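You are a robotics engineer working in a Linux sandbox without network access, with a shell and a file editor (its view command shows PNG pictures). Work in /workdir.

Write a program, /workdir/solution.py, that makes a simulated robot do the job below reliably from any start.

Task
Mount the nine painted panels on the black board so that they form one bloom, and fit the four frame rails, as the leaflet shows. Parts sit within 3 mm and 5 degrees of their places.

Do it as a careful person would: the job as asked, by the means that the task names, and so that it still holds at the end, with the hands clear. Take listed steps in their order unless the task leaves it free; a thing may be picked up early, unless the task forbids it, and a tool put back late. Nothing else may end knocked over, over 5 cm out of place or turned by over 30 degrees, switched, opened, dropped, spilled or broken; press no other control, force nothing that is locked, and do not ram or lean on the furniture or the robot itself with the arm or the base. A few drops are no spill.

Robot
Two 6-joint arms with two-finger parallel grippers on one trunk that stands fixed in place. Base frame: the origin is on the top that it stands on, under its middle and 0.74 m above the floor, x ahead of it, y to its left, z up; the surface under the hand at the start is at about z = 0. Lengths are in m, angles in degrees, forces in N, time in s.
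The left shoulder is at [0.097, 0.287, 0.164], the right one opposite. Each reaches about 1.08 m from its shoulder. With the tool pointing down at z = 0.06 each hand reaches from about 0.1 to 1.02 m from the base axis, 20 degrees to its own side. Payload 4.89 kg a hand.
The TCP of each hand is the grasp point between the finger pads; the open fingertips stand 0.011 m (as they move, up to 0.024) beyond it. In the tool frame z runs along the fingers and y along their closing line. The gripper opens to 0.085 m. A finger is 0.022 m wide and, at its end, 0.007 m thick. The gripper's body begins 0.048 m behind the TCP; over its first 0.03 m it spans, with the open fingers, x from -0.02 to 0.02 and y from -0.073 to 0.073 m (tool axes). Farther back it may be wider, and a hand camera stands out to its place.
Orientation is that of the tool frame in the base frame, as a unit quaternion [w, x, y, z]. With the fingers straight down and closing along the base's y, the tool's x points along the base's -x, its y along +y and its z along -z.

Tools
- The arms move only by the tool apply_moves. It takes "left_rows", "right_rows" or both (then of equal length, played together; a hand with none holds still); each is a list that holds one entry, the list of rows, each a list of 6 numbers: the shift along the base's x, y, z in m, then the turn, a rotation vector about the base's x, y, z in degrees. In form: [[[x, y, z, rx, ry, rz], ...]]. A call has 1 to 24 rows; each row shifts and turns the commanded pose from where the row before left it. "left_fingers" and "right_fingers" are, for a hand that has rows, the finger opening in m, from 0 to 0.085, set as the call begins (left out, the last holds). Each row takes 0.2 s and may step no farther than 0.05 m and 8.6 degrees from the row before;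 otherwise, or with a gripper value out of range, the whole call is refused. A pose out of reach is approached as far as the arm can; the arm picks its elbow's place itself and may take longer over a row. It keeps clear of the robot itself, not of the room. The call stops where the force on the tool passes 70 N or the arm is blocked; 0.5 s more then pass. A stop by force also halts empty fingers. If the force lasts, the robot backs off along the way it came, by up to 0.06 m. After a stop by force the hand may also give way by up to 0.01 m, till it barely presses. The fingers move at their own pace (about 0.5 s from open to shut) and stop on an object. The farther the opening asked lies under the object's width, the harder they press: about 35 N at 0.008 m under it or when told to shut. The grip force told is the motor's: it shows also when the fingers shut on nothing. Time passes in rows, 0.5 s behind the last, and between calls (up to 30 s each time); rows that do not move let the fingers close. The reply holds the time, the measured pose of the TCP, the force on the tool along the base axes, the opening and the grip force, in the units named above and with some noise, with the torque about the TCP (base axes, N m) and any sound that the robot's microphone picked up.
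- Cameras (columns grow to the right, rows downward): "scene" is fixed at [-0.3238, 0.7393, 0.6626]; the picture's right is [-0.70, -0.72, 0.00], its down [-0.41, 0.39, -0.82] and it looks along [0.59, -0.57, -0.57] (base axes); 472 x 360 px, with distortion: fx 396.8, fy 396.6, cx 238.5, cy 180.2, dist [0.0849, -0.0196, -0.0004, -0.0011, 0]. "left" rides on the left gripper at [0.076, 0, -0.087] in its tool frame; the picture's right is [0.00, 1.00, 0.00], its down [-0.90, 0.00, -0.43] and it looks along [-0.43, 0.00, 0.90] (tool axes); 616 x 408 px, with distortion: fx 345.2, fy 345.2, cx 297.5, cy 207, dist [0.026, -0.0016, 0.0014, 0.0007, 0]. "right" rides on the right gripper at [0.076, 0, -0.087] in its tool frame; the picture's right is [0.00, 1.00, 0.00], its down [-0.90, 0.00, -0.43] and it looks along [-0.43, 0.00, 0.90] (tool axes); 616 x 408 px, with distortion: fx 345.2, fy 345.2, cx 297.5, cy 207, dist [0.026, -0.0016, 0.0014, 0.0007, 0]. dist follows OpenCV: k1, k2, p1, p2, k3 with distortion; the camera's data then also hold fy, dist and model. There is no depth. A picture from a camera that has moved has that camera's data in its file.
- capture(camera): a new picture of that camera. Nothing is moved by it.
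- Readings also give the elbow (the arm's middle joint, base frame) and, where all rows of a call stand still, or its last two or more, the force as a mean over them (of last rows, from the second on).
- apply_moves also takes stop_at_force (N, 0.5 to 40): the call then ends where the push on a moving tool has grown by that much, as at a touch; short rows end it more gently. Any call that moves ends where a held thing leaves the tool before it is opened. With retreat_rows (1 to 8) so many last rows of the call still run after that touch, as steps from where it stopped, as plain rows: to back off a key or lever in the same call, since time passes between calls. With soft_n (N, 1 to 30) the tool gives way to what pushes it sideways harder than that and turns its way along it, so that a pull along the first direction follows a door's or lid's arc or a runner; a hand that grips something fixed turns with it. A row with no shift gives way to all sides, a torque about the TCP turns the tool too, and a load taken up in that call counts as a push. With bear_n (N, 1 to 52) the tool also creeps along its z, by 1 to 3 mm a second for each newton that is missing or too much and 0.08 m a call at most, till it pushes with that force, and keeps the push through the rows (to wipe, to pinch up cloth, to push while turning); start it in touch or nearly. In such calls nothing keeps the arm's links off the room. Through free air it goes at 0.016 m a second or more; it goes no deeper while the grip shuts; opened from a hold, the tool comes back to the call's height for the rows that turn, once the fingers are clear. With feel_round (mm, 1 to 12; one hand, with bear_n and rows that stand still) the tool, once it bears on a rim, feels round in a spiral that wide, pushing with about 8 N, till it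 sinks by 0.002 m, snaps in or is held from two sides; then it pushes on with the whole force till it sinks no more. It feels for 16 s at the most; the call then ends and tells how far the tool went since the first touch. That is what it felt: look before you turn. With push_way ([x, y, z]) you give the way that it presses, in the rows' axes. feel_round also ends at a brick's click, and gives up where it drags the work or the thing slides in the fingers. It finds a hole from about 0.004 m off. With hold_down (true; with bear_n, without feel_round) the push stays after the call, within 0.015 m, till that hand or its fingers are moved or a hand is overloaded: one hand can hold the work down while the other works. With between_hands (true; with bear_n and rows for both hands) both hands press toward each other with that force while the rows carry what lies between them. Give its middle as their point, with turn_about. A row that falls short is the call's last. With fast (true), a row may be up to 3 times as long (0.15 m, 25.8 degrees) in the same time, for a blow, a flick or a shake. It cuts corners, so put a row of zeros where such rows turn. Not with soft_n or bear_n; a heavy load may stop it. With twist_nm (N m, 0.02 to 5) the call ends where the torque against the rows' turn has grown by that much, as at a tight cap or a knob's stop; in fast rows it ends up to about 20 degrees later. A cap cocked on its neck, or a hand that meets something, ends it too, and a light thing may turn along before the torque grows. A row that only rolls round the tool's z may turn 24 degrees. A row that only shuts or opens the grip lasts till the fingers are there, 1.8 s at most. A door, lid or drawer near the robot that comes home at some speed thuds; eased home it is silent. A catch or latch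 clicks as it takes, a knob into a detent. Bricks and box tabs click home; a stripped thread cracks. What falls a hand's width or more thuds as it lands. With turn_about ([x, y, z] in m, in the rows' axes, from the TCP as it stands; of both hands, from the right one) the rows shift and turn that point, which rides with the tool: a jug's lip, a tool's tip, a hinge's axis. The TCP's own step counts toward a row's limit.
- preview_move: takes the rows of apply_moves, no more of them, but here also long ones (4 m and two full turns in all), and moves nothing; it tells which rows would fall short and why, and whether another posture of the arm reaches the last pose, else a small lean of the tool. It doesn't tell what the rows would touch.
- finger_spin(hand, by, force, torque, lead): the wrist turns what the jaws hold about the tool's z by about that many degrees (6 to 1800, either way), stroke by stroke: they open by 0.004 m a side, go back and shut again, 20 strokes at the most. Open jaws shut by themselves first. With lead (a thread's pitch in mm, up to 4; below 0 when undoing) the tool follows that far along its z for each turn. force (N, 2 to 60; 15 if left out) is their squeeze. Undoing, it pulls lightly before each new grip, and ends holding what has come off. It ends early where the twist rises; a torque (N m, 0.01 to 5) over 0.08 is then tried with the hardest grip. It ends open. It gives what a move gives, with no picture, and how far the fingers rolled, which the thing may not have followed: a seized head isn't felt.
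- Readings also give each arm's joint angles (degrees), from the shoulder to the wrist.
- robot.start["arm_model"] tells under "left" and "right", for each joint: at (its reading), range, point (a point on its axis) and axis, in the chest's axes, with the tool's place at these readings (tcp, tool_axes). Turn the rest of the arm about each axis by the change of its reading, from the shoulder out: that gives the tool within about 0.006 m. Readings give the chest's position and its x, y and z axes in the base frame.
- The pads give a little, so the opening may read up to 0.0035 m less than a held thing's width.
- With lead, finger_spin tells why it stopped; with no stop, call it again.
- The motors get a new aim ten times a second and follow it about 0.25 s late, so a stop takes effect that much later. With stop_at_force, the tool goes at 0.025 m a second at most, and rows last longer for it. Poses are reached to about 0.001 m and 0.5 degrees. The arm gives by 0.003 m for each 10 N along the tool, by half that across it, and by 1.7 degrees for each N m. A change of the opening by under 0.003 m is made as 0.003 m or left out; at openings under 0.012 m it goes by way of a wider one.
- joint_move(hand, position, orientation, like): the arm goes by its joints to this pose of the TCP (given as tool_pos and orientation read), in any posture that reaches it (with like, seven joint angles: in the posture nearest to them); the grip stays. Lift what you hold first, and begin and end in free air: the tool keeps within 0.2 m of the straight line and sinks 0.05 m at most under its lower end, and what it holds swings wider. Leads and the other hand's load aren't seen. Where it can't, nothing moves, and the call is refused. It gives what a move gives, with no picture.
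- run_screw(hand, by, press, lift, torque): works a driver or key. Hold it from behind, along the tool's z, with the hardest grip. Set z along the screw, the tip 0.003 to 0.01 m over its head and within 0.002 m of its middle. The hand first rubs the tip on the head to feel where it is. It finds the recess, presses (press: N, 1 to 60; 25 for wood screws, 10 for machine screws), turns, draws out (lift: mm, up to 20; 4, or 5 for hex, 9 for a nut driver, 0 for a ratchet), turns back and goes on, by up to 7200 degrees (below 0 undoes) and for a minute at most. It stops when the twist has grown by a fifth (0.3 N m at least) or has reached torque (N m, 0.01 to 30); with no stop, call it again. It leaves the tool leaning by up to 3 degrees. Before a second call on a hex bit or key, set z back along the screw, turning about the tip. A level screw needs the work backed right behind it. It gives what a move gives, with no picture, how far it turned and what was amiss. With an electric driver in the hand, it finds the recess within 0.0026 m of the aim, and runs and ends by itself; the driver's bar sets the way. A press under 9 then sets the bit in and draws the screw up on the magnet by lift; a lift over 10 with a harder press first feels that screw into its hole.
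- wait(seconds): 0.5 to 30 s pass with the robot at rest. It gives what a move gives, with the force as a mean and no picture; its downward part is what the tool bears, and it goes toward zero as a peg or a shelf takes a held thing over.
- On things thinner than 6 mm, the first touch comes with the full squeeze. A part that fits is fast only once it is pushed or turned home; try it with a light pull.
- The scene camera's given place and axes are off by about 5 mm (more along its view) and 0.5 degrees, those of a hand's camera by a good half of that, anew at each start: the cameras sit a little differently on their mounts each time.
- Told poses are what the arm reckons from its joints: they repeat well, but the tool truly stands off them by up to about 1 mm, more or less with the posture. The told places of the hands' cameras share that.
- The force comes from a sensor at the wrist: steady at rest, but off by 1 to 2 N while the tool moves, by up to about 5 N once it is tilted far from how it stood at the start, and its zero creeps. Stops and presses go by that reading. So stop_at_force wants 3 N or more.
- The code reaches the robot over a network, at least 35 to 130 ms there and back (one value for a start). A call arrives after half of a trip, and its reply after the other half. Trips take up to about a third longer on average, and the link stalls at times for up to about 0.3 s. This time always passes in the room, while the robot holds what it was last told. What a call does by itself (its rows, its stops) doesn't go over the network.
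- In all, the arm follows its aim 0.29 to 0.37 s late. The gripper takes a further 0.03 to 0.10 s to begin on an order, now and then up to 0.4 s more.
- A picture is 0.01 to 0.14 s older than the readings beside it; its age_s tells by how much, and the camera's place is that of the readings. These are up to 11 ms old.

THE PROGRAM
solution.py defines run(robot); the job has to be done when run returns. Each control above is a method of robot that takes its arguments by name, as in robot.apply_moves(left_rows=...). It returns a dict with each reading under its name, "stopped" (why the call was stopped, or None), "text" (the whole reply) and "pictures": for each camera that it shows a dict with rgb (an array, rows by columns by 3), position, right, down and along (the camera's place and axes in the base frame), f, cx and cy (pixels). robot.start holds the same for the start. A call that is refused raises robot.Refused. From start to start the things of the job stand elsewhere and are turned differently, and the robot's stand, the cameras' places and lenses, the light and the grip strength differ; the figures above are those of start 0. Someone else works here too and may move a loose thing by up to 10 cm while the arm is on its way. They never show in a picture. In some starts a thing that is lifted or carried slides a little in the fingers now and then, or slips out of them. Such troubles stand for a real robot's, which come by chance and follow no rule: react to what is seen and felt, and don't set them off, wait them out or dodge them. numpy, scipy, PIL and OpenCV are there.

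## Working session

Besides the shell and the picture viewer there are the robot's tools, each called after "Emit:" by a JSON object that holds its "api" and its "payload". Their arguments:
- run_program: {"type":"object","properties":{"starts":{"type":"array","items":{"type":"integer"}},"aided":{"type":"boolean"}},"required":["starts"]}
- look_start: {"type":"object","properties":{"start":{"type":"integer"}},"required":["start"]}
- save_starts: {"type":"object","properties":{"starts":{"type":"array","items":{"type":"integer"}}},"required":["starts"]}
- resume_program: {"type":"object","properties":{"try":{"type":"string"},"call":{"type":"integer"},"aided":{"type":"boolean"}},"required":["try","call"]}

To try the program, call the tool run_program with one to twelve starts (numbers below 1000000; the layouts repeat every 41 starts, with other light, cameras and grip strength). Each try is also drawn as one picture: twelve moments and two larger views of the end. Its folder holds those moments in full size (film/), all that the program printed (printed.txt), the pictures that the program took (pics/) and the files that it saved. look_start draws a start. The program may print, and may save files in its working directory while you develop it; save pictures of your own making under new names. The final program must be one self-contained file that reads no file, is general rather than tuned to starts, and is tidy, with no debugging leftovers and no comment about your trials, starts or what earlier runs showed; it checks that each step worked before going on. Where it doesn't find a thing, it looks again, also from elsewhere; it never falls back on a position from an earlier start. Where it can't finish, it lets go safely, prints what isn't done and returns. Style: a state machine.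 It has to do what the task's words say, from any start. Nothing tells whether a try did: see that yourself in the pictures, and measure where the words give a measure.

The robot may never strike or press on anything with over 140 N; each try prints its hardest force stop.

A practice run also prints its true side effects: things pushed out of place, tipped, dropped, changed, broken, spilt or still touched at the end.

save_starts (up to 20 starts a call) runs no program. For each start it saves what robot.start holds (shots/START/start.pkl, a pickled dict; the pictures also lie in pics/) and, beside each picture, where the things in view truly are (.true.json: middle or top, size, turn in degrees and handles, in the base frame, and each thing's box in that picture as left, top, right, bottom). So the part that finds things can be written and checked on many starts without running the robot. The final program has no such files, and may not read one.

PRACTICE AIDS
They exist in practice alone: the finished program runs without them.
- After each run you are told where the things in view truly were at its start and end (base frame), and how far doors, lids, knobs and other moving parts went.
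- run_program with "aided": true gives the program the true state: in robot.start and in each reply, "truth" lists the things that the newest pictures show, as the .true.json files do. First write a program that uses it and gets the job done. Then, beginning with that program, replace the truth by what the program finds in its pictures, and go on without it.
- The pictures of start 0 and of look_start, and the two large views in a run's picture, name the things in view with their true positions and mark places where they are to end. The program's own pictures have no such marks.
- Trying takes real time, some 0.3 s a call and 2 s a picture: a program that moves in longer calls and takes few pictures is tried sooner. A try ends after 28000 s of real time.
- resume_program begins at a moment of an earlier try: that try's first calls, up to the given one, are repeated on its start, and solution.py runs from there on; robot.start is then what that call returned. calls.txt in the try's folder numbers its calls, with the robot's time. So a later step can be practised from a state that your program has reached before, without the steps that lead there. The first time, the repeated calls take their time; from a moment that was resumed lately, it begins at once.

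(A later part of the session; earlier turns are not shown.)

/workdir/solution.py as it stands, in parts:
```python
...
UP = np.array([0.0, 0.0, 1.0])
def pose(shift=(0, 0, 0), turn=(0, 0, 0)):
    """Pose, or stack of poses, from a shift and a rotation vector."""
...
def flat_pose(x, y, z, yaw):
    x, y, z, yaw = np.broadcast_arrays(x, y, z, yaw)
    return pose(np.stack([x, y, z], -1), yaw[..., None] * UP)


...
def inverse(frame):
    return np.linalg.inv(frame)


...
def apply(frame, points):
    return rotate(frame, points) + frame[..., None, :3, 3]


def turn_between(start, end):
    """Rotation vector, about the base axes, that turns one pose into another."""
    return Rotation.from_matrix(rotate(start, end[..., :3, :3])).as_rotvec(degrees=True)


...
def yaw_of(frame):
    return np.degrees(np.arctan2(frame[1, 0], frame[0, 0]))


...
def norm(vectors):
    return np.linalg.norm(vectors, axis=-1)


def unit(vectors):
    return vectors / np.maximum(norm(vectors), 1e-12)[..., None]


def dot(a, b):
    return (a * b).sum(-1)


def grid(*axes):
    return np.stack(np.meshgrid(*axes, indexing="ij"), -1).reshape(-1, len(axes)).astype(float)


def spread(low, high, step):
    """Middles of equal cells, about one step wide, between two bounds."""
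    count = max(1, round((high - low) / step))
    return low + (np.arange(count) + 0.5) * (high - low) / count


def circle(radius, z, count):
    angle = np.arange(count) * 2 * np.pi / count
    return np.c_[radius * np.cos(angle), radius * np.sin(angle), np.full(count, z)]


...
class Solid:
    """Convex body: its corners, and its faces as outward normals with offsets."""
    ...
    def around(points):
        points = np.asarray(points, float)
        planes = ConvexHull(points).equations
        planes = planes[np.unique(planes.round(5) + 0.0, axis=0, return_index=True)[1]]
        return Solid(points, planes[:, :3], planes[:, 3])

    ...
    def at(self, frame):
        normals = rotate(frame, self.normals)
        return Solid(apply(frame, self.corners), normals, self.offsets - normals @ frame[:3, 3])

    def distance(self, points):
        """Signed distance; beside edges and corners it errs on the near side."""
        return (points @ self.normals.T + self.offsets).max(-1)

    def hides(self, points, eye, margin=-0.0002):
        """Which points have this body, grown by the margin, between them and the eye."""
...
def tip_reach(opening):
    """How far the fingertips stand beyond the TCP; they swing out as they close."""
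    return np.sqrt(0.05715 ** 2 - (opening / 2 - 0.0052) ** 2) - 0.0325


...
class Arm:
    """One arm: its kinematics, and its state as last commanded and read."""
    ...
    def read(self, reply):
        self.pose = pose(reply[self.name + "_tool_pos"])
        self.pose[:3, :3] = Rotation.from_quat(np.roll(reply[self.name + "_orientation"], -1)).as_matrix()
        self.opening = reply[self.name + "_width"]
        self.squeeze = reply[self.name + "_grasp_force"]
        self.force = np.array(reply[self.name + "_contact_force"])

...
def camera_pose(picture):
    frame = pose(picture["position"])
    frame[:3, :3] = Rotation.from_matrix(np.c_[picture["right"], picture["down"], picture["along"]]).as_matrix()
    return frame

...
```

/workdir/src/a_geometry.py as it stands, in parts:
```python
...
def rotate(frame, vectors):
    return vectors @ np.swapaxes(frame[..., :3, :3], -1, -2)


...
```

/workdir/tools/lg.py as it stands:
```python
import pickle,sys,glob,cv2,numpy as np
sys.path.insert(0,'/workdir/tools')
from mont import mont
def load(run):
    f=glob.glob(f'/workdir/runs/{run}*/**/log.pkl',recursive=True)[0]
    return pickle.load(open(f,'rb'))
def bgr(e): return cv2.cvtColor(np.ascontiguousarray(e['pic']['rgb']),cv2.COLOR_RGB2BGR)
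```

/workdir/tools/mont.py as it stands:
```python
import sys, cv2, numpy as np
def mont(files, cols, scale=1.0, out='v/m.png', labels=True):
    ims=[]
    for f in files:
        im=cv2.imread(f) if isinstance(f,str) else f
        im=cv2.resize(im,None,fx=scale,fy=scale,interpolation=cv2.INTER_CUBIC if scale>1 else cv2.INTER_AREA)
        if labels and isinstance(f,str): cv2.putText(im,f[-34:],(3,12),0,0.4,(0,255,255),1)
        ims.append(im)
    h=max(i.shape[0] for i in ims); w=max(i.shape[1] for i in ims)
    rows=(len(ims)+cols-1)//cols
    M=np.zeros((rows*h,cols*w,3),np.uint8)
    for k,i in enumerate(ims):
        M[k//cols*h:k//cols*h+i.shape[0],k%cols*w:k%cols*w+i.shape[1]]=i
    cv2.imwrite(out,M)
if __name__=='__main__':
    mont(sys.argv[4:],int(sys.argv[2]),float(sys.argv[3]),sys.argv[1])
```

Emit:
{"api": "run_program", "payload": {"starts": [4], "aided": true}}

```text
start 4: the program ran to its end; ended at 344 s after 180 calls; force stops 0; side effects: none; picture: runs/009_start4/film.png
truly, at the start (base frame, m): painted panel middle [0.474, 0.188, 0.009], turned -70.0 degrees; painted panel middle [0.41, 0.284, 0.009], turned -73.0 degrees; painted panel middle [0.362, 0.481, 0.009], turned 157.0 degrees; painted panel middle [0.174, 0.004, 0.009], turned 66.0 degrees; painted panel middle [0.269, 0.251, 0.009], turned -123.0 degrees; painted panel middle [0.529, 0.386, 0.009], turned 10.0 degrees; painted panel middle [0.153, 0.11, 0.009], turned -139.0 degrees; painted panel middle [0.173, 0.24, 0.009], turned 129.0 degrees; painted panel middle [0.293, 0.347, 0.009], turned -52.0 degrees; short frame rail middle [0.344, -0.146, 0.011], turned 173.0 degrees; long frame rail middle [0.382, -0.2, 0.011], turned -3.0 degrees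; short frame rail middle [0.307, -0.278, 0.011], turned -2.0 degrees; long frame rail middle [0.304, -0.342, 0.011], turned -170.0 degrees; framing leaflet middle [0.617, 0.064, 0.133], turned -90.0 degrees; poured clock face middle [0.337, -0.43, 0.034], turned -70.0 degrees; back board middle [0.332, 0.03, 0.016], turned -90.0 degrees
truly, at the end (base frame, m): painted panel middle [0.474, 0.188, 0.009], turned -70.0 degrees; painted panel middle [0.41, 0.284, 0.009], turned -73.0 degrees; painted panel middle [0.362, 0.481, 0.009], turned 157.0 degrees; painted panel middle [0.174, 0.004, 0.009], turned 66.0 degrees; painted panel middle [0.352, 0.215, 0.009], turned -129.0 degrees; painted panel middle [0.529, 0.386, 0.009], turned 10.0 degrees; painted panel middle [0.173, 0.24, 0.009], turned 129.0 degrees; painted panel middle [0.293, 0.347, 0.009], turned -52.0 degrees; short frame rail middle [0.344, -0.146, 0.011], turned 173.0 degrees; long frame rail middle [0.382, -0.2, 0.011], turned -3.0 degrees; short frame rail middle [0.307, -0.278, 0.011], turned -2.0 degrees; long frame rail middle [0.304, -0.342, 0.011], turned -170.0 degrees; back board middle [0.332, 0.03, 0.016], turned -90.0 degrees; framing leaflet middle [0.617, 0.064, 0.133], turned -90.0 degrees; poured clock face middle [0.337, -0.43, 0.034], turned -70.0 degrees
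0.0, 1.0, 0.0], [0.0, 0.0, 1.0]]
SHORT left 0.0026278720526457526 0.24528210050174912 None ow: [-0.0729, -0.3159, 0.5541]
left joints allow a turn about the tool's z of: [210.0, -130.0]
chest position: [0.0001, -0.0001, 0.1641]
chest axes: [[1.0, 0.0, 0.0], [0.0, 1.0, 0.0], [0.0, 0.0, 1.0]]
skip panel2 -140
skip panel2 30
SHORT left 0.002363460058153769 0.5801121101857462 None ow: [-0.0729, -0.3159, 0.5541]
left joints allow a turn about the tool's z of: [100.0, -240.0]
chest position: [0.0001, -0.0001, 0.1641]
chest axes: [[1.0, 0.0, 0.0], [0.0, 1.0, 0.0], [0.0, 0.0, 1.0]]
SHORT left 0.0020770184863154175 0.460895975560092 None bow: [-0.0729, -0.3159, 0.5541]
left joints allow a turn about the tool's z of: [270.0, -70.0]
chest position: [0.0001, -0.0001, 0.1641]
chest axes: [[1.0, 0.0, 0.0], [0.0, 1.0, 0.0], [0.0, 0.0, 1.0]]
SHORT left 0.0020831032431111248 0.30012264856012383 None ow: [-0.0729, -0.3159, 0.5541]
left joints allow a turn about the tool's z of: [230.0, -120.0]
chest position: [0.0001, -0.0001, 0.1641]
chest axes: [[1.0, 0.0, 0.0], [0.0, 1.0, 0.0], [0.0, 0.0, 1.0]]
SHORT left 0.0025449964532713197 0.37950879303251384 None ow: [-0.0729, -0.3159, 0.5541]
left joints allow a turn about the tool's z of: [130.0, -210.0]
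chest position: [0.0001, -0.0001, 0.1641]
chest axes: [[1.0, 0.0, 0.0], [0.0, 1.0, 0.0], [0.0, 0.0, 1.0]]
skip panel7 70
skip panel7 -100
skip panel8 -140
SHORT left 0.00207757368115618 0.24122336161206276 None ow: [-0.0729, -0.3159, 0.5541]
left joints allow a turn about the tool's z of: [160.0, -180.0]
chest position: [0.0001, -0.0001, 0.1641]
chest axes: [[1.0, 0.0, 0.0], [0.0, 1.0, 0.0], [0.0, 0.0, 1.0]]
skip panel8 30
SHORT left 0.0023743020840318965 0.28065376854614005 None bow: [-0.0729, -0.3159, 0.5541]
left joints allow a turn about the tool's z of: [310.0, -40.0]
chest position: [0.0001, -0.0001, 0.1641]
chest axes: [[1.0, 0.0, 0.0], [0.0, 1.0, 0.0], [0.0, 0.0, 1.0]]
skip detail 70
skip detail 0
skip detail 70
SHORT left 0.0020248456731316302 0.25623408857394514 None ow: [-0.0729, -0.3159, 0.5541]
left joints allow a turn about the tool's z of: [200.0, -140.0]
chest position: [0.0001, -0.0001, 0.1641]
chest axes: [[1.0, 0.0, 0.0], [0.0, 1.0, 0.0], [0.0, 0.0, 1.0]]
SHORT left 0.002130727575266257 0.36236911925846127 None elbow: [0.054, -0.4149, 0.589]
left joints allow a turn about the tool's z of: [160.0, -190.0]
chest position: [0.0001, -0.0001, 0.1641]
chest axes: [[1.0, 0.0, 0.0], [0.0, 1.0, 0.0], [0.0, 0.0, 1.0]]
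78
```

```bash
cd /workdir; grep -E "^SHORT" runs/009_start4/printed.txt | cut -c1-70; python3 - <<'E'
import sys; sys.path.insert(0,'tools')
from lg import *
L=load('009')
print([(i,e['name']) for i,e in enumerate(L) if not e['name'].startswith('panel')])
f=[e for e in L if e['name']=='finger']; d=[e for e in L if e['name']=='detail']
def crop(e,x0,x1,y0,y1,s): return cv2.resize(cv2.rotate(bgr(e),cv2.ROTATE_180)[y0:y1,x0:x1],None,fx=s,fy=s,interpolation=cv2.INTER_CUBIC)
g=lambda im:(255*(im/255)**.6).astype(np.uint8)
mont([g(crop(f[0],200,440,20,280,2.5)),g(crop(f[1],200,440,20,280,2.5)),g(crop(f[2],150,490,20,380,1.8))],3,1,'v/a.png')
mont([crop(e,238,398,120,280,2.4) for e in d],5,1,'v/b.png')
E
```

```text
SHORT left 0.002440722209718601 0.05057193433925813 None ow: [-0.0729,
SHORT left 0.0026278720526457526 0.24528210050174912 None ow: [-0.0729
SHORT left 0.002363460058153769 0.5801121101857462 None ow: [-0.0729, 
SHORT left 0.0020770184863154175 0.460895975560092 None bow: [-0.0729,
SHORT left 0.0020831032431111248 0.30012264856012383 None ow: [-0.0729
SHORT left 0.0025449964532713197 0.37950879303251384 None ow: [-0.0729
SHORT left 0.00207757368115618 0.24122336161206276 None ow: [-0.0729, 
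SHORT left 0.0023743020840318965 0.28065376854614005 None bow: [-0.072
SHORT left 0.0020248456731316302 0.25623408857394514 None ow: [-0.0729
SHORT left 0.002130727575266257 0.36236911925846127 None elbow: [0.054
[(48, 'board'), (49, 'board'), (50, 'board'), (51, 'board'), (52, 'board'), (53, 'board'), (54, 'detail'), (55, 'detail'), (56, 'detail'), (57, 'detail'), (58, 'detail'), (59, 'detail'), (60, 'detail'), (61, 'detail'), (62, 'detail'), (63, 'detail'), (64, 'detail'), (65, 'detail'), (66, 'rails'), (67, 'leaf'), (68, 'leaf'), (69, 'finger'), (70, 'finger'), (71, 'finger'), (72, 'own'), (73, 'own'), (74, 'own'), (75, 'own'), (76, 'own'), (77, 'own')]
```

View /workdir/v/a.png

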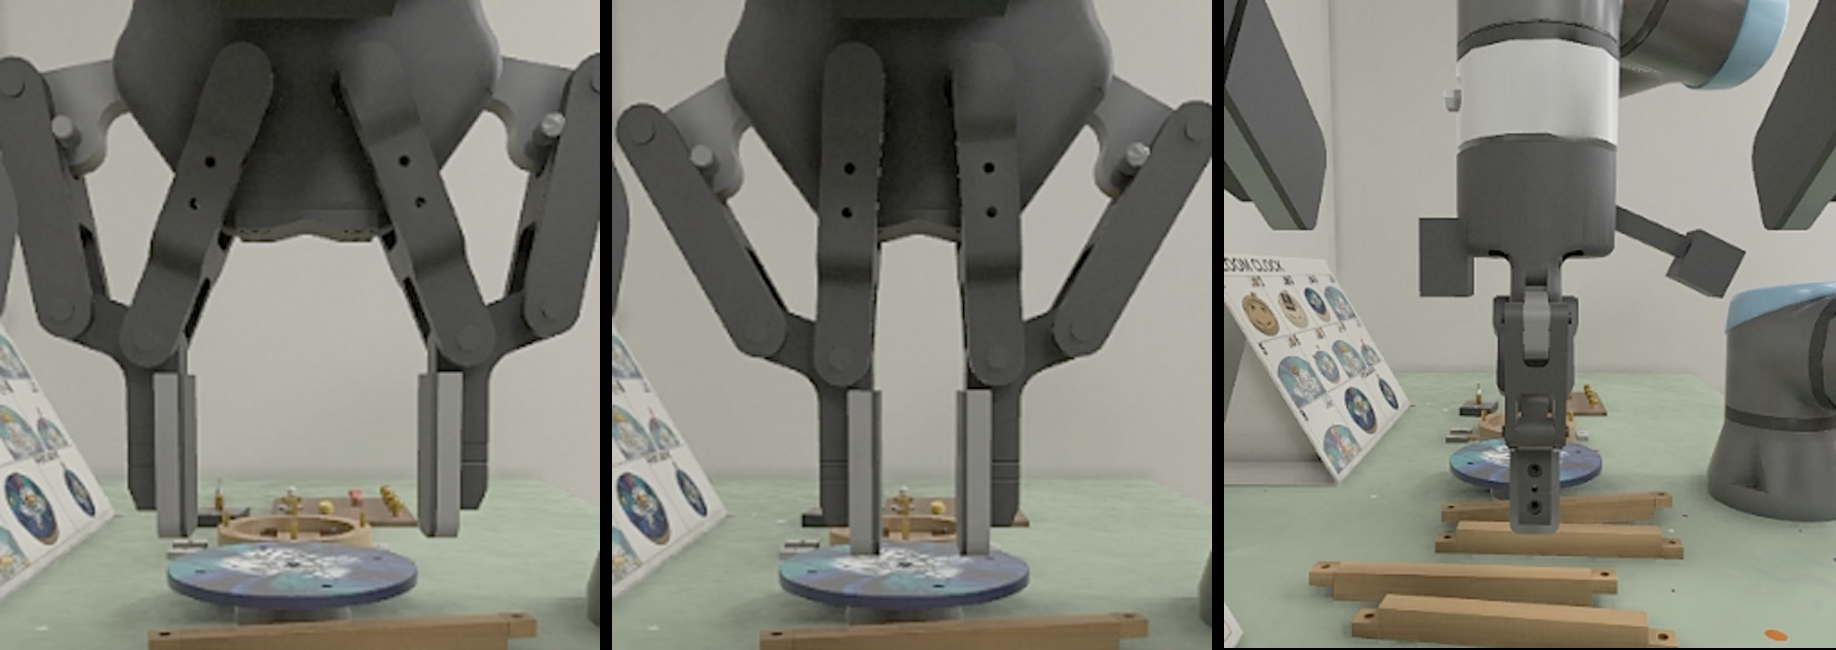

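View /workdir/v/b.png

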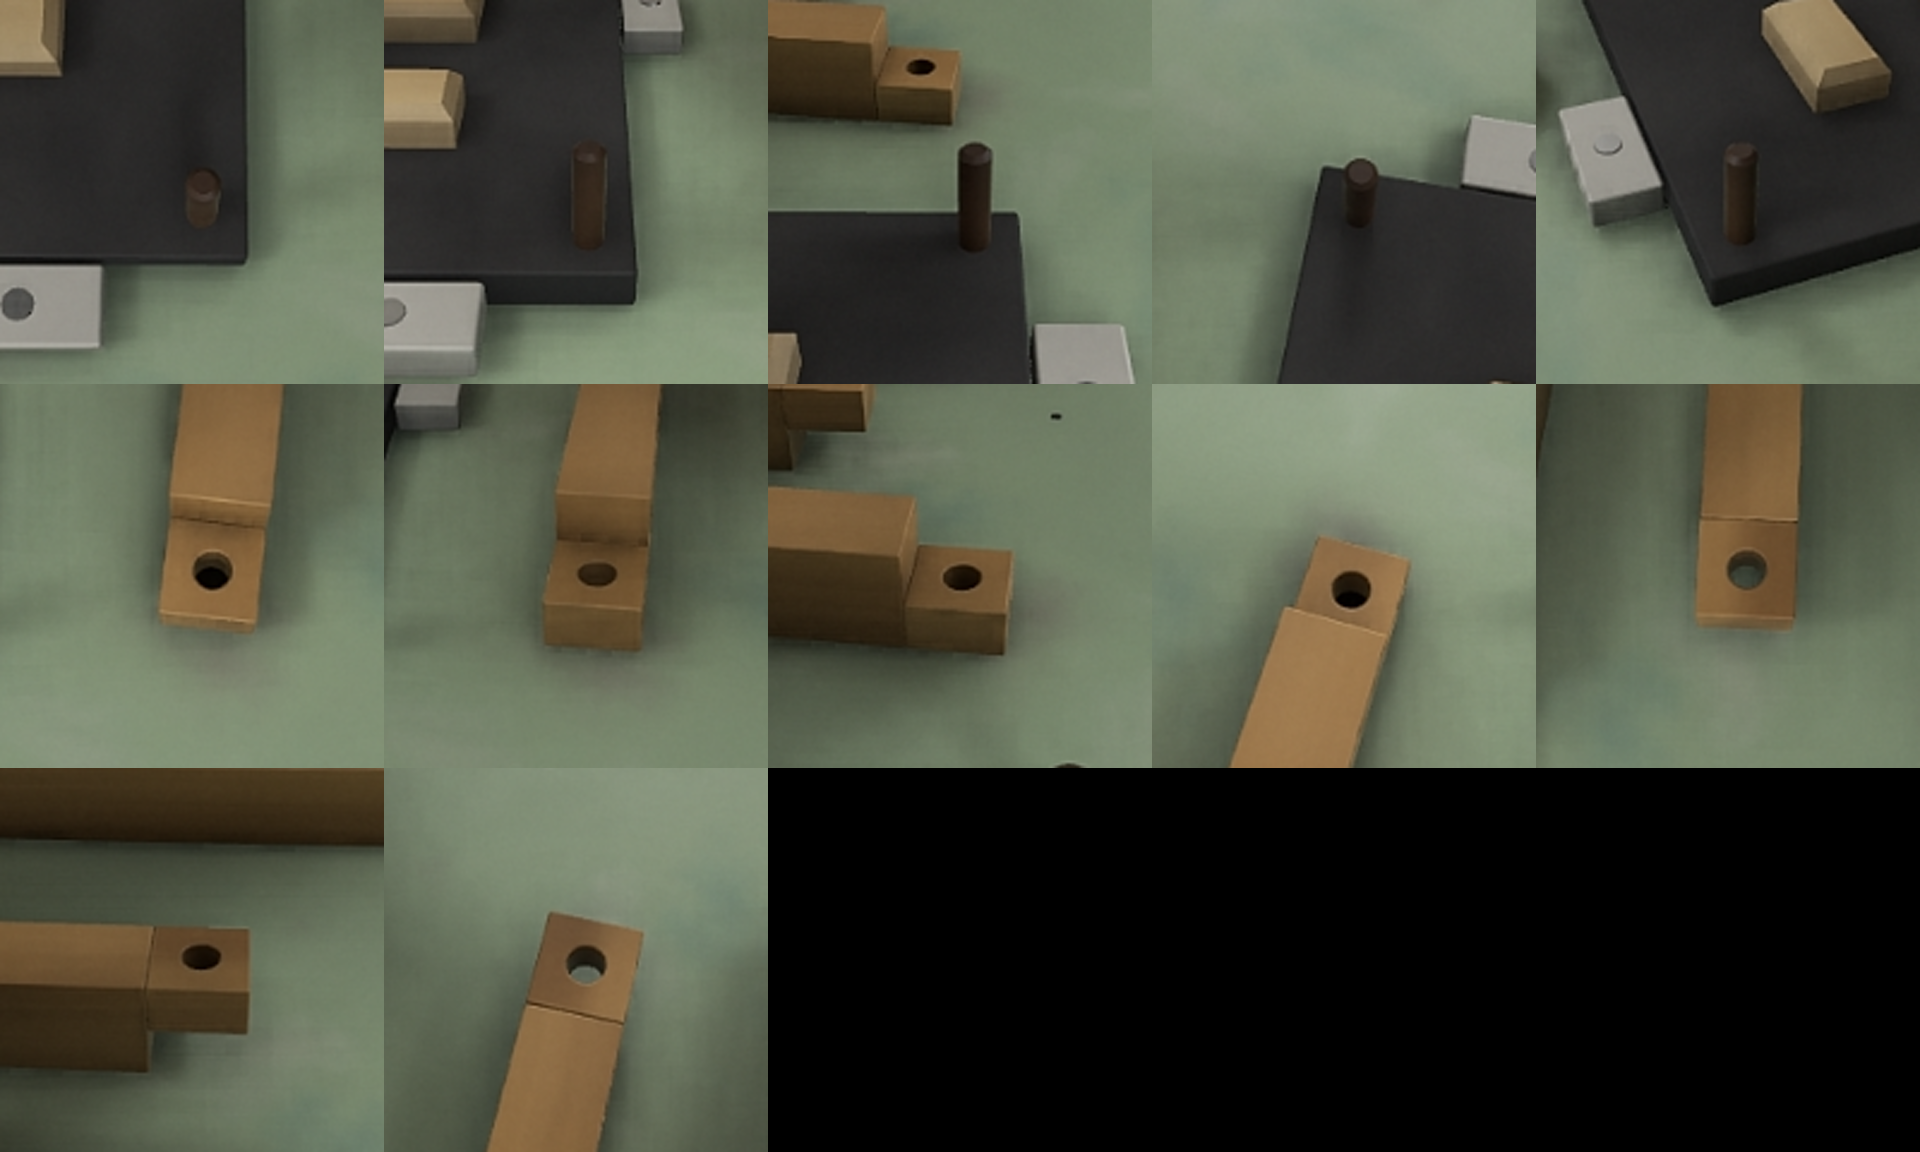

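```bash
cd /workdir
cat > src/b_models.py <<'E'


# ---------------------------------------------------------------- models of the things

# Board frame: x runs from the near row to the far row of the leaflet's top view, y to its left.
BOARD_HALF = np.array([0.107, 0.114])
BOARD_TOP, BLOCK_TOP, PIN_TOP = 0.009, 0.019, 0.031
PINS = BOARD_HALF - 0.009
ROWS = ((0.0555, 0.043), (-0.005, 0.054), (-0.0605, 0.033))         # middle, depth
COLUMNS = ((0.065, 0.038), (0.005, 0.058), (-0.06, 0.048))          # middle, width
PANEL_GAP, PANEL_HEIGHT, PANEL_WALL = 0.012, 0.018, 0.0075
RAIL_WIDTH, RAIL_HEIGHT, RAIL_LAP, HOLE_RADIUS = 0.018, 0.022, 0.0185, 0.0035
CLOCK_RADIUS, CLOCK_HEIGHTS = 0.085, (0.03, 0.038)
LEAFLET_HALF, LEAFLET_HEIGHT, LEAFLET_RIDGE = np.array([0.0965, 0.21]), 0.265, 0.0885

TABLE_RGB = np.array([140.0, 160.0, 128.0])
BOARD_RGB, BLOCK_RGB, RAIL_RGB = (50, 48, 48), (188, 158, 108), (160, 116, 66)
PAPER_RGB, CLOCK_RGB = (178, 176, 168), (36, 66, 106)

# The bloom as the leaflet shows it from above, without the gaps: a WebP picture, one pixel a millimetre.
BLOOM = """
@BLOOM@
"""


@dataclass
class Model:
    """What a thing looks like: solids, points on its edges, and coloured points on its faces."""
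    name: str
    solids: list
    edge_points: np.ndarray
    edge_ways: np.ndarray
    edge_normals: np.ndarray            # the two faces that meet at each edge point
    skin_points: np.ndarray
    skin_normals: np.ndarray
    skin_colours: tuple                 # blurred for the search, and sharp
    half: np.ndarray
    crease_weight: float = 0.6          # of edges between two faces in view, against outline edges
    patterned: bool = False
    turn_range: float = 360.0
    turn_step: float = 12.0


def edge_samples(solid, step, wanted=lambda middle: True, shortest=0.008):
    """Rows of point, direction and the two face normals, along the edges of a solid."""
    rows = []
    for start, end in solid.edges():
        length = norm(end - start)
        on_edge = np.abs(solid.normals @ (start + end) / 2 + solid.offsets) < 1e-6
        if length >= shortest:
            points = start + spread(0.001, length - 0.001, step)[:, None] * unit(end - start)
            rows += [[point, unit(end - start), *solid.normals[on_edge][:2]] for point in points if wanted(point)]
    return rows


def ring_samples(middle, radius, count):
    return [[middle + point, unit(np.cross(UP, point)), UP, -UP] for point in circle(radius, 0, count)]


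def build_model(name, solids, edges, patches, half, **traits):
    """Patches are (points, normal, colour) or (points, normal, blurred colours, sharp colours)."""
    edges = np.array(edges)
    column = lambda pick: np.vstack([np.broadcast_to(pick(patch), patch[0].shape) for patch in patches])
    colours = tuple(colour_features(column(lambda patch: patch[index])) for index in (2, -1))
    return Model(name, solids, edges[:, 0], edges[:, 1], edges[:, 2:], column(lambda patch: patch[0]),
                 column(lambda patch: patch[1]), colours, np.array(half), **traits)


def panel_model(bloom, row, column):
    depth, width = ROWS[row][1], COLUMNS[column][1]
    top, left = (round(1000 * sum(size for _, size in cells)) for cells in (ROWS[:row], COLUMNS[:column]))
    paint = bloom[top:top + round(1000 * depth), left:left + round(1000 * width)]
    half = np.array([depth, width, PANEL_HEIGHT]) / 2
    box = Solid.box(*np.c_[-half, half])
    points = grid(*(spread(-h + 0.002, h - 0.002, 0.003) for h in half[:2]), (half[2],))
    pixels = (1000 * (half[:2] - points[:, :2]) - 0.5)[:, ::-1]
    colours = [sample(cv2.GaussianBlur(paint, (0, 0), blur), pixels) for blur in (2.5, 0.6)]
    return build_model(f"panel {3 * row + column + 1}", [box], edge_samples(box, 0.004), [(points, UP, *colours)],
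                       half, patterned=True)


def rail_model(name, length, tabs_up):
    """A bar with half-lapped ends; its tabs lie at the top or at the bottom."""
    half = np.array([length, RAIL_WIDTH, RAIL_HEIGHT]) / 2
    shoulder, sides = half[0] - RAIL_LAP, (-half[1], half[1])
    tab_top = half[2] if tabs_up else 0.0
    body = Solid.box((-shoulder, shoulder), sides, (-half[2], half[2]))
    tabs = Solid.box((-half[0], half[0]), sides, (tab_top - half[2], tab_top))
    edges = edge_samples(body, 0.004, lambda p: abs(p[0]) < shoulder - 1e-4 or (p[2] > 0) != tabs_up)
    edges += edge_samples(tabs, 0.002, lambda p: abs(p[0]) > shoulder)
    for end in (-1, 1):
        edges += ring_samples(np.array([end * (half[0] - 0.009), 0, tab_top]), HOLE_RADIUS, 10)
    patches = [(grid(spread(-shoulder, shoulder, 0.008), (-0.005, 0, 0.005), (half[2],)), UP, RAIL_RGB),
               (grid(np.outer((-1, 1), half[0] - np.array([0.003, 0.014])).ravel(), (-0.006, 0.006), (tab_top,)),
                UP, RAIL_RGB)]
    return build_model(name, [body, tabs], edges, patches, half, turn_range=180.0, turn_step=3.0)


def board_model():
    slab = Solid.box(*np.c_[-BOARD_HALF, BOARD_HALF], (0, BOARD_TOP))
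    blocks = []
    for (x, depth), (y, width) in itertools.product(ROWS, COLUMNS):
        half = np.array([depth, width]) / 2 - PANEL_WALL
        levels = ((half, BOARD_TOP), (half, BLOCK_TOP - 0.0035), (half - 0.0025, BLOCK_TOP))
        blocks.append(Solid.around(np.vstack([grid(*np.c_[-h, h], (z,)) for h, z in levels]) + [x, y, 0]))
    pins = [Solid.around(np.vstack([circle(0.003, z, 8) for z in (BOARD_TOP, PIN_TOP)]) + [x, y, 0])
            for x, y in grid(*np.c_[-PINS, PINS])]
    cleats = [Solid.box((s * 0.1075, s * 0.1235), (y - 0.015, y + 0.015), (0, 0.007))
              for s in (-1, 1) for y in (-0.0685, 0.0685)]
    cleats += [Solid.box((-0.015, 0.015), (s * 0.1145, s * 0.1305), (0, 0.007)) for s in (-1, 1)]
    edges = edge_samples(slab, 0.008, shortest=0.1) + sum((edge_samples(block, 0.005) for block in blocks), [])
    points = grid(*(spread(-h, h, 0.012) for h in BOARD_HALF), (BLOCK_TOP - 0.0005,))
    to_block = np.min([block.distance(points) for block in blocks], 0)
    patches = [(points[to_block < 0] + 0.0005 * UP, UP, BLOCK_RGB),
               (points[to_block > 0.008] * [1, 1, 0] + BOARD_TOP * UP, UP, BOARD_RGB)]
    return build_model("board", [slab] + blocks + pins + cleats, edges, patches, np.r_[BOARD_HALF, BOARD_TOP],
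                       crease_weight=0.0, patterned=True, turn_step=5.0)


def clock_model():
    """The raised clock face of the neighbouring kit, which may overhang a rail."""
    low, high = CLOCK_HEIGHTS
    disc = Solid.around(np.vstack([circle(CLOCK_RADIUS + 0.001, z, 24) for z in (low, high)]))
    puck = Solid.around(np.vstack([circle(0.042, z, 12) for z in (0, low)]))
    patches = [(np.vstack([circle(0.078, high, 24), circle(0.064, high, 24)]), UP, CLOCK_RGB),
               (circle(0.015, high, 8), UP, (130, 135, 138))]
    return build_model("clock face", [disc, puck], ring_samples(high * UP, CLOCK_RADIUS, 60), patches,
                       (CLOCK_RADIUS, CLOCK_RADIUS, high), turn_range=1.0)


def leaflet_model():
    """A card that leans back from its front edge, which lies towards -x."""
    depth, width = LEAFLET_HALF
    tent = Solid.around(np.vstack([grid((-depth, depth), (-width, width), (0,)),
                                   grid((LEAFLET_RIDGE, depth), (-width, width), (LEAFLET_HEIGHT,))]))
    slope = unit(np.array([LEAFLET_RIDGE + depth, 0, LEAFLET_HEIGHT]))
    facing = np.cross(slope, [0, 1, 0])
    on_face = lambda ups, ys: np.array([[-depth, y, 0] + up * slope for up, y in grid(ups, ys)])
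    along, ups = spread(-width, width, 0.015), spread(0, 0.12, 0.015)
    edges = [[point, (0, 1, 0), facing, -UP] for point in on_face((0,), along)]
    edges += [[point, slope, facing, -facing] for point in on_face(ups, (-width, width))]
    patches = [(on_face((0.008,), along), facing, PAPER_RGB),
               (on_face(ups, (-width + 0.007, width - 0.007)), facing, PAPER_RGB),
               (grid((-depth - 0.012,), along, (0,)), UP, TABLE_RGB),
               (grid((-depth - 0.005, -depth + 0.01), (-width - 0.015, width + 0.015), (0,)), UP, TABLE_RGB)]
    return build_model("leaflet", [tent], edges, patches, (depth, width, LEAFLET_HEIGHT), turn_step=3.0)
E
cat > src/c_vision.py <<'E'


# ---------------------------------------------------------------- vision

def sample(image, pixels):
    """Image values at pixel positions of any shape; zero outside."""
    flat = np.asarray(pixels, np.float32).reshape(-1, 2)
    padded = np.pad(flat, ((0, -len(flat) % 1024 if len(flat) else 1024), (0, 0))).reshape(-1, 1024, 2)
    values = cv2.remap(image, padded, None, cv2.INTER_LINEAR)
    return values.reshape((-1,) + image.shape[2:])[:len(flat)].reshape(pixels.shape[:-1] + image.shape[2:])


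def colour_features(rgb):
    """Log brightness and two axes of chromaticity, scaled so that one is a clear difference."""
    rgb = np.asarray(rgb, np.float32)
    red, green, blue = np.moveaxis(rgb, -1, 0)
    total = red + green + blue + 45
    return np.stack([np.log(total) / 0.3, (red - green) / total / 0.07,
                     (red + green - 2 * blue) / total / 0.13], -1).astype(np.float32)


def finger_solids(opening):
    """Pads and links of the fingers in the tool frame, as the hand camera sees them."""
    tip, inner = tip_reach(opening), opening / 2
    solids = []
    for side in (-1, 1):
        slab = lambda x, ys, z: grid((-x, x), side * np.array(ys), (z,))
        solids += [Solid.around(np.vstack([slab(0.011, (inner, inner + 0.007), z) for z in (tip, tip - 0.0375)])),
                   Solid.around(np.vstack([slab(0.008, (inner + 0.007, inner + 0.0135), tip - 0.006),
                                           slab(0.008, (inner, inner + 0.016), tip - 0.04)])),
                   Solid.around(np.vstack([slab(0.015, (inner, inner + 0.014), tip - 0.037),
                                           slab(0.015, (inner + 0.02, inner + 0.034), tip - 0.044),
                                           slab(0.02, (0.008 + inner / 4, 0.07), -0.055)]))]
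    return solids


class View:
    """One picture of a hand camera, undistorted, with the layers that the fitting reads."""

    def __init__(self, picture, arm):
        self.arm = arm
        self.told = camera_pose(picture)
        self.tool = self.told @ inverse(arm.mount)
        self.opening = arm.opening
        self.lens = np.array([[picture["f"], 0, picture["cx"]], [0, picture["fy"], picture["cy"]], [0, 0, 1]])
        raw = np.asarray(picture["rgb"], np.float32)
        maps = cv2.initUndistortRectifyMap(self.lens, np.array(picture["dist"], float), None, self.lens,
                                           raw.shape[1::-1], cv2.CV_32FC1)
        self.rgb = cv2.remap(raw, *maps, cv2.INTER_CUBIC, borderMode=cv2.BORDER_REPLICATE).clip(0, 255)
        self.balance = np.ones(3, np.float32)
        self.clear = self.finger_mask()
        self.layers = {}

    @property
    def frame(self):
        return self.told @ self.arm.correction

    def project(self, points, frames=np.eye(4)):
        """Pixels of points that are given in one frame, or in each of a stack of frames."""
        matrices = (self.lens @ (inverse(self.frame) @ frames)[..., :3, :]).astype(np.float32)
        rays = np.float32(points) @ np.swapaxes(matrices[..., :3], -1, -2) + matrices[..., None, :, 3]
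        return rays[..., :2] / np.maximum(rays[..., 2:], 1e-3)

    def finger_mask(self):
        """One where the picture shows the scene, zero on the fingers and the border."""
        mask = np.zeros(self.rgb.shape[:2], np.float32)
        mask[3:-3, 3:-3] = 1
        for solid in finger_solids(self.opening):
            outline = cv2.convexHull(self.project(solid.corners, self.tool)).round().astype(np.int32)
            cv2.fillConvexPoly(mask, outline, 0)
            cv2.polylines(mask, [outline], True, 0, 7 if self.arm.board is not None else 25)
        return mask

    def table_colour(self):
        """Median colour of the bare table, or None where too little of it shows."""
        pixels = cv2.blur(self.rgb, (5, 5))[self.clear > 0][::7]
        features, table = colour_features(pixels), colour_features(TABLE_RGB)
        chosen = (norm(features[:, 1:] - table[1:]) < 1.0) & (np.abs(features[:, 0] - table[0]) < 2.0)
        if chosen.mean() < 0.15:
            return None
        middle = np.median(features[chosen], 0)
        return np.median(pixels[chosen & (norm((features - middle) * [0.5, 2, 2]) < 1)], 0)

    def layer(self, kind, blur):
        """Colour features, or strength and doubled direction of edges, blurred by about so many pixels."""
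        level = int(np.clip(round(2 * np.log2(max(blur, 0.1))), -1, 8))
        if (kind, level) not in self.layers:
            sigma = 2 ** (level / 2)
            rgb = self.rgb * self.balance
            if kind == "colour":
                result = colour_features(cv2.GaussianBlur(rgb, (0, 0), sigma))
            else:
                soft = np.sqrt(cv2.GaussianBlur(rgb, (0, 0), 0.8) + 10)
                dx, dy = (cv2.Sobel(soft, cv2.CV_32F, *order) / 8 for order in ((1, 0), (0, 1)))
                xx, yy, xy = dot(dx, dx), dot(dy, dy), dot(dx, dy)
                result = np.dstack([xx - yy, 2 * xy]) / (xx + yy + 0.25 ** 2)[..., None]
                result = cv2.GaussianBlur(result, (0, 0), sigma) * np.float32(np.hypot(1, sigma / 1.3))
            self.layers[kind, level] = result
        return self.layers[kind, level]

    def pixels_per_metre(self, point):
        return self.lens[0, 0] / norm(point - self.frame[:3, 3])

    def sees(self, points, solids=()):
        """Which points, given in the base frame, lie in the picture and are not hidden."""
        seen = sample(self.clear, self.project(points)) > 0.99
        for solid in solids:
            seen &= ~solid.hides(points, self.frame[:3, 3])
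        return seen


def eyes_in(view, frames):
    """The camera's place in each of a stack of frames."""
    return np.einsum("nji,nj->ni", frames[:, :3, :3], view.frame[:3, 3] - frames[:, :3, 3])


def facing(eyes, points, normals):
    return eyes @ normals.T > dot(points, normals)


def edge_weights(model, eyes):
    first, second = (facing(eyes, model.edge_points, model.edge_normals[:, i]) for i in (0, 1))
    return (first ^ second) + model.crease_weight * (first & second)


def unhidden(view, model, frame, others):
    """Which skin points and edge points no solid hides, be it the model's own or another."""
    solids = [solid.at(frame) for solid in model.solids] + list(others)
    eye = view.frame[:3, 3]
    result = []
    for points in (apply(frame, model.skin_points), apply(frame, model.edge_points)):
        hidden = [solid.hides(points, eye) for solid in solids]
        result.append(np.flatnonzero(~np.any(hidden, 0)))
    return result


def colour_match(view, model, frames, blur, chosen):
    """For each pose: likeness of the colours, correlation of the pattern, and the share in view."""
    points = model.skin_points[chosen]
    pixels = view.project(points, frames)
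    weights = sample(view.clear, pixels) * facing(eyes_in(view, frames), points, model.skin_normals[chosen])
    shown = weights.sum(1) / len(points)
    weights = (weights / (weights.sum(1, keepdims=True) + 1e-6))[..., None].astype(np.float32)
    seen = sample(view.layer("colour", blur * view.pixels_per_metre(frames[:, :3, 3].mean(0))), pixels)
    wanted = model.skin_colours[0 if blur > 0.0015 else 1][chosen]
    seen_mean, wanted_mean = (weights * seen).sum(1, keepdims=True), (weights * wanted).sum(1, keepdims=True)
    allowed = np.float32([1.5, 0.3, 0.3])
    misfit = seen - wanted - np.clip(seen_mean - wanted_mean, -allowed, allowed)
    closeness = 1 / (1 + dot(misfit, misfit))
    likeness = dot(weights[..., 0], closeness)
    if not model.patterned:
        return likeness, likeness, shown
    trust = weights[..., 0] * np.sqrt(closeness)
    seen, wanted = seen - seen_mean, wanted - wanted_mean
    products = [dot(trust, dot(a, b)) for a, b in ((seen, wanted), (seen, seen), (wanted, wanted))]
    return likeness, products[0] / np.sqrt((products[1] + 0.01) * (products[2] + 0.01)), shown


def edge_match(view, model, frames, blur, chosen):
    """For each pose: how well edges in the picture run along the model's, from -1 to about 1."""
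    points = model.edge_points[chosen]
    pixels = view.project(points, frames)
    ways = unit(view.project(points + 0.002 * model.edge_ways[chosen], frames) - pixels)
    weights = sample(view.clear, pixels) * edge_weights(model, eyes_in(view, frames))[:, chosen]
    seen = sample(view.layer("edge", blur * view.pixels_per_metre(frames[:, :3, 3].mean(0))), pixels)
    agreement = seen[..., 0] * (ways[..., 1] ** 2 - ways[..., 0] ** 2) - seen[..., 1] * 2 * ways[..., 0] * ways[..., 1]
    return dot(weights, np.minimum(agreement, 1)) / (weights.sum(1) + 2)


def match(view, model, frames, blur, chosen, least_shown=0.6):
    """Score, up to about one, of each pose of the model in the picture."""
    likeness, pattern, shown = colour_match(view, model, frames, blur, chosen[0])
    edges = edge_match(view, model, frames, blur, chosen[1])
    return (0.35 * likeness + 0.3 * pattern + 0.35 * edges) * np.minimum(1, shown / least_shown)


def thinned(indices, count):
    return np.random.default_rng(0).permutation(indices)[:count]


def nudged(frame, steps):
    """The pose moved by steps of (shift, turn), in its own axes."""
    return frame @ pose(steps[..., :3], steps[..., 3:])


def refine(view, model, frame, leeway, others=(), least_shown=0.6, blurs=(0.003, 0.0016, 0.0008), tries=100):
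    """Best pose near a guess, by sampling ever closer round it; leeway is per axis of the model."""
    random = np.random.default_rng(0)
    leeway = np.array(leeway, float)
    middle, scatter = np.zeros(6), np.diag(leeway ** 2)
    for blur in blurs:
        chosen = [thinned(indices, 140) for indices in unhidden(view, model, nudged(frame, middle), others)]
        if min(map(len, chosen)) < 8:
            return frame, 0.0
        scatter += np.diag(np.minimum(leeway, blur * np.r_[1, 1, 1, np.full(3, 50 / norm(model.half))]) ** 2) / 4
        for _ in range(4):
            steps = random.multivariate_normal(middle, scatter, tries, method="eigh")
            steps[0] = middle
            scores = match(view, model, nudged(frame, steps), blur, chosen, least_shown)
            order = np.argsort(0.004 * dot(steps, steps / (leeway ** 2 + 1e-12)) - scores)[:tries // 6]
            offsets = steps[order] - middle
            scatter = 0.25 * scatter + 0.75 * offsets.T @ offsets / len(order)
            middle = steps[order[:tries // 10]].mean(0)
    frame = nudged(frame, middle)
    return frame, float(match(view, model, frame[None], blurs[-1], chosen, least_shown)[0])


def measure_edges(view, model, frame, reach, others=()):
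    """Edges in the picture within reach (pixels) of the model's: model points, pixels, normals, weights."""
    chosen = unhidden(view, model, frame, others)[1]
    weights = edge_weights(model, eyes_in(view, frame[None]))[0, chosen]
    points = model.edge_points[chosen]
    pixels = view.project(points, frame)
    ways = unit(view.project(points + 0.002 * model.edge_ways[chosen], frame) - pixels)
    normals = ways[:, ::-1] * [1, -1]
    offsets = np.arange(-reach - 1, reach + 1.01, 0.25)
    spots = (pixels[:, None, None] + offsets[:, None, None] * normals[:, None, None]
             + np.arange(-2, 3)[:, None] * ways[:, None, None])
    profiles = sample(view.rgb, spots).mean(2)
    slopes = norm(profiles[:, 6:] - profiles[:, :-6])
    offsets = offsets[3:-3]
    best = (slopes * np.exp(-0.5 * (offsets / reach) ** 2))[:, 1:-1].argmax(1) + 1
    near = np.abs(np.arange(len(offsets)) - best[:, None]) <= 5
    strength = (slopes * near).max(1)
    peak = np.maximum(slopes - 0.6 * strength[:, None], 0) * near + 1e-9
    found = peak @ offsets / peak.sum(1)
    good = (weights > 0) & (strength > 7) & (np.abs(found) < reach - 0.4)
    good &= sample(view.clear, spots[:, ::4, 2]).min(1) > 0.99
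    weights = weights * np.minimum(1, strength / 30)
    return points[good], (pixels + found[:, None] * normals)[good], normals[good], weights[good]


def edge_misfit(view, camera, frame, edges):
    """Weighted distances, in pixels, from the model's edges to the measured ones."""
    points, pixels, normals, weights = edges
    rays = apply(inverse(camera) @ frame, points) @ view.lens.T
    return weights * dot(rays[:, :2] / rays[:, 2:] - pixels, normals)


def solve_robustly(misfit, leeway):
    """Parameters that minimise a misfit in pixels with outliers, each held loosely to zero."""
    def terms(values):
        errors = misfit(values * leeway)
        return np.r_[np.sign(errors) * np.sqrt(np.log1p((errors / 0.5) ** 2)), values]
    return least_squares(terms, np.zeros(len(leeway)), method="lm", diff_step=None, max_nfev=25 * len(leeway)).x * leeway


def polish(view, model, frame, leeway, others=()):
    """The pose made exact on the edges of the picture."""
    steps = np.zeros(6)
    for reach in (3.0, 2.0):
        edges = measure_edges(view, model, nudged(frame, steps), reach, others)
        steps = solve_robustly(lambda s: edge_misfit(view, view.frame, nudged(frame, s), edges), np.array(leeway))
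    return nudged(frame, steps)


def search(view, model, places, turns=None, keep=3, least_shown=0.6):
    """Likely upright poses of the model, best first, with its origin at any of the places."""
    if turns is None:
        turns = np.arange(0, model.turn_range, model.turn_step)
    everything = np.arange(len(model.skin_points)), np.arange(len(model.edge_points))
    turned = pose(turn=turns[:, None] * UP)
    frames = np.tile(turned, (len(places), 1, 1))
    frames[:, :3, 3] = np.repeat(places, len(turns), 0)
    if not len(frames):
        return []
    likeness, _, shown = colour_match(view, model, frames, 0.003, thinned(everything[0], 14))
    frames = frames[np.argsort(-likeness * np.minimum(1, shown / least_shown))[:2500]]
    scores = match(view, model, frames, 0.003, [thinned(indices, 70) for indices in everything], least_shown)
    found = []
    while len(found) < keep and scores.max() > 0.3:
        best = frames[scores.argmax()]
        found.append(best)
        corners = np.diag(model.half * [1, 1, 0])
        scores[norm(apply(frames, corners) - apply(best, corners)).max(1) < 0.6 * model.half[:2].min() + 0.008] = 0
    return found
E
cat > tools/build.py <<'E'
import glob,sys,os,base64,textwrap
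def source():
    s=''.join(open(f).read() for f in sorted(glob.glob('/workdir/src/*.py')))
    b=base64.b64encode(open('/workdir/v/bloom.webp','rb').read()).decode() if os.path.exists('/workdir/v/bloom.webp') else ''
    return s.replace('@BLOOM@','\n'.join(textwrap.wrap(b,116)))
if __name__=='__main__':
    s=source(); open('/workdir/tools/sol.py','w').write(s)
    if 'dev' in sys.argv: s+=open('/workdir/tools/dev.py').read()
    if 'lib' not in sys.argv: open('/workdir/solution.py','w').write(s)
E
cat > tools/t.py <<'E'
import sys; sys.path.insert(0,'/workdir/tools')
import build; open('/workdir/tools/sol.py','w').write(build.source())
from sol import *
from lg import load,bgr,mont
import pickle,json,glob,time
np.set_printoptions(precision=3,suppress=True,linewidth=170)
def start(k): return pickle.load(open(f'/workdir/shots/{k}/start.pkl','rb'))
def draw(view,items,scale=1.5,mask=True,others=()):
    im=cv2.cvtColor((view.rgb*view.balance).clip(0,255).astype(np.uint8),cv2.COLOR_RGB2BGR)
    im=cv2.resize(im,None,fx=scale,fy=scale,interpolation=cv2.INTER_CUBIC)
    if mask:
        c,_=cv2.findContours(cv2.resize(view.clear,None,fx=scale,fy=scale).round().astype(np.uint8),cv2.RETR_LIST,cv2.CHAIN_APPROX_SIMPLE); cv2.drawContours(im,c,-1,(0,255,255),1)
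    for it in items:
        m,f=it[:2]; ch=unhidden(view,m,f,others)[1]; ch=ch[edge_weights(m,eyes_in(view,f[None]))[0,ch]>0]
        for u in view.project(m.edge_points[ch],f):
            if np.abs(u).max()<5000: cv2.circle(im,tuple(np.round(((u+.5)*scale-.5)*16).astype(int)),14,(255,0,255),-1,cv2.LINE_AA,4)
        if len(it)>2:
            u=view.project(np.zeros((1,3)),f)[0]*scale
            if np.abs(u).max()<5000: cv2.putText(im,it[2],tuple(u.astype(int)),0,.45,(0,0,0),3); cv2.putText(im,it[2],tuple(u.astype(int)),0,.45,(255,255,255),1)
    return im
SIZES={(round(w*1000),round(d*1000)):(r,c) for r,(x,d) in enumerate(ROWS) for c,(y,w) in enumerate(COLUMNS)}
def tpanel(t): return SIZES[round(t['size'][0]*1000),round(t['size'][1]*1000)],flat_pose(*t['centre'],t['yaw']+90)
E
cat > tools/cal1.py <<'E'
from t import *
L=load('009'); arm=Arm('left',start(4)); B=board_model()
V=[]
for e in L:
    arm.opening=e['opening']; V.append(View(e['pic'],arm))
board=flat_pose(.3326,.0284,0,0)
arm.correction=pose((.0021,.0003,-.00145),np.degrees([0,.0044,.0005]))
use=[v for v,e in zip(V,L) if e['name']=='board']
for reach in(4,2,2):
    E=[measure_edges(v,B,board,reach) for v in use]
    f=lambda s:np.concatenate([edge_misfit(v,nudged(v.frame,s[:6]),nudged(board,s[6:]),e) for v,e in zip(use,E)])
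    s=solve_robustly(f,np.array([.003]*3+[.4]*3+[.003,.003,.001,.2,.2,1]))
    arm.correction=nudged(arm.correction,s[:6]); board=nudged(board,s[6:]); print(np.median(np.abs(f(0*s))),[len(e[0]) for e in E])
print(arm.correction[:3,3]*1000,turn_between(np.eye(4),arm.correction),board[:3,3]*1000,turn_between(np.eye(4),board))
arm.board=board
for v,e in zip(V,L):
    if v.sees(apply(board,B.skin_points)).mean()>.3 and e['name']!='finger':
        f=polish(v,B,board,[.003,.003,.003,.3,.3,.5]); d=inverse(board)@f; print(e['name'],v.tool[:3,3],round(yaw_of(v.tool)),(d[:3,3]*1000).round(2),turn_between(np.eye(4),d).round(2))
pickle.dump((arm.correction,board),open('v/cal4.pkl','wb'))
ims=[]
for i in(72,74,77,50):
    arm.opening=L[i]['opening']; ims.append(draw(View(L[i]['pic'],arm),[(B,board)],1.3))
mont(ims,2,1,'v/a.png')
E
time python3 tools/cal1.py
```

```text
0.2068147040318853 [282, 281, 293, 278, 293, 281]
0.2030233806987085 [281, 281, 295, 273, 289, 281]
0.2045897601958155 [281, 281, 295, 272, 289, 281]
[ 1.375  1.336 -1.605] [ 0.138  0.379 -0.307] [332.687  28.333   0.693] [-0.077  0.051  0.317]
panel0 [0.479 0.205 0.082] 80 [ 0.43 -1.48 -0.11] [ 0.06  0.11 -0.05]
panel1 [0.415 0.3   0.083] 80 [1.58 0.52 0.84] [ 0.18 -0.02 -0.09]
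panel3 [ 0.182 -0.009  0.083] 110 [-0.02  1.18 -0.21] [0.2  0.04 0.05]
panel3 [ 0.16  -0.003  0.083] -150 [ 0.6   0.89 -0.17] [-0.24 -0.06 -0.08]
panel4 [0.275 0.267 0.084] 80 [ 0.93 -0.29 -0.46] [0.18 0.03 0.04]
board [0.347 0.031 0.211] 180 [0.07 0.12 0.07] [ 0.04 -0.32 -0.01]
board [0.336 0.029 0.192] 90 [-0.1  -0.04  0.25] [ 0.11 -0.11  0.  ]
board [0.368 0.04  0.208] 20 [-0.1  -0.    0.07] [ 0.15  0.06 -0.04]
board [0.319 0.057 0.159] 120 [ 0.01  0.07 -0.01] [0.12 0.07 0.01]
board [ 0.301 -0.001  0.186] -135 [ 0.04  0.07 -0.14] [-0.06  0.05  0.  ]
board [0.332 0.029 0.192] -90 [ 0.07 -0.15  0.05] [-0.23  0.    0.01]
detail [ 0.255 -0.076  0.066] -180 [-0.47  0.19  0.23] [ 0.15 -0.16 -0.01]
detail [ 0.225 -0.075  0.068] -180 [-0.51  0.2  -0.44] [-0.16  0.09 -0.02]
detail [ 0.231 -0.083  0.071] -110 [-0.03  1.1  -0.34] [-0.08 -0.1  -0.05]
detail [ 0.236 -0.133  0.06 ] 180 [-0.09  0.78 -1.03] [ 0.01  0.   -0.01]
leaf [0.462 0.368 0.326] 140 [ 1.27 -0.87  0.85] [ 0.23 -0.08 -0.  ]
leaf [ 0.429 -0.161  0.325] -160 [-0.93 -1.32 -0.48] [-0.34  0.09 -0.01]
real	0m2.492s
user	0m2.213s
sys	0m0.620s
```

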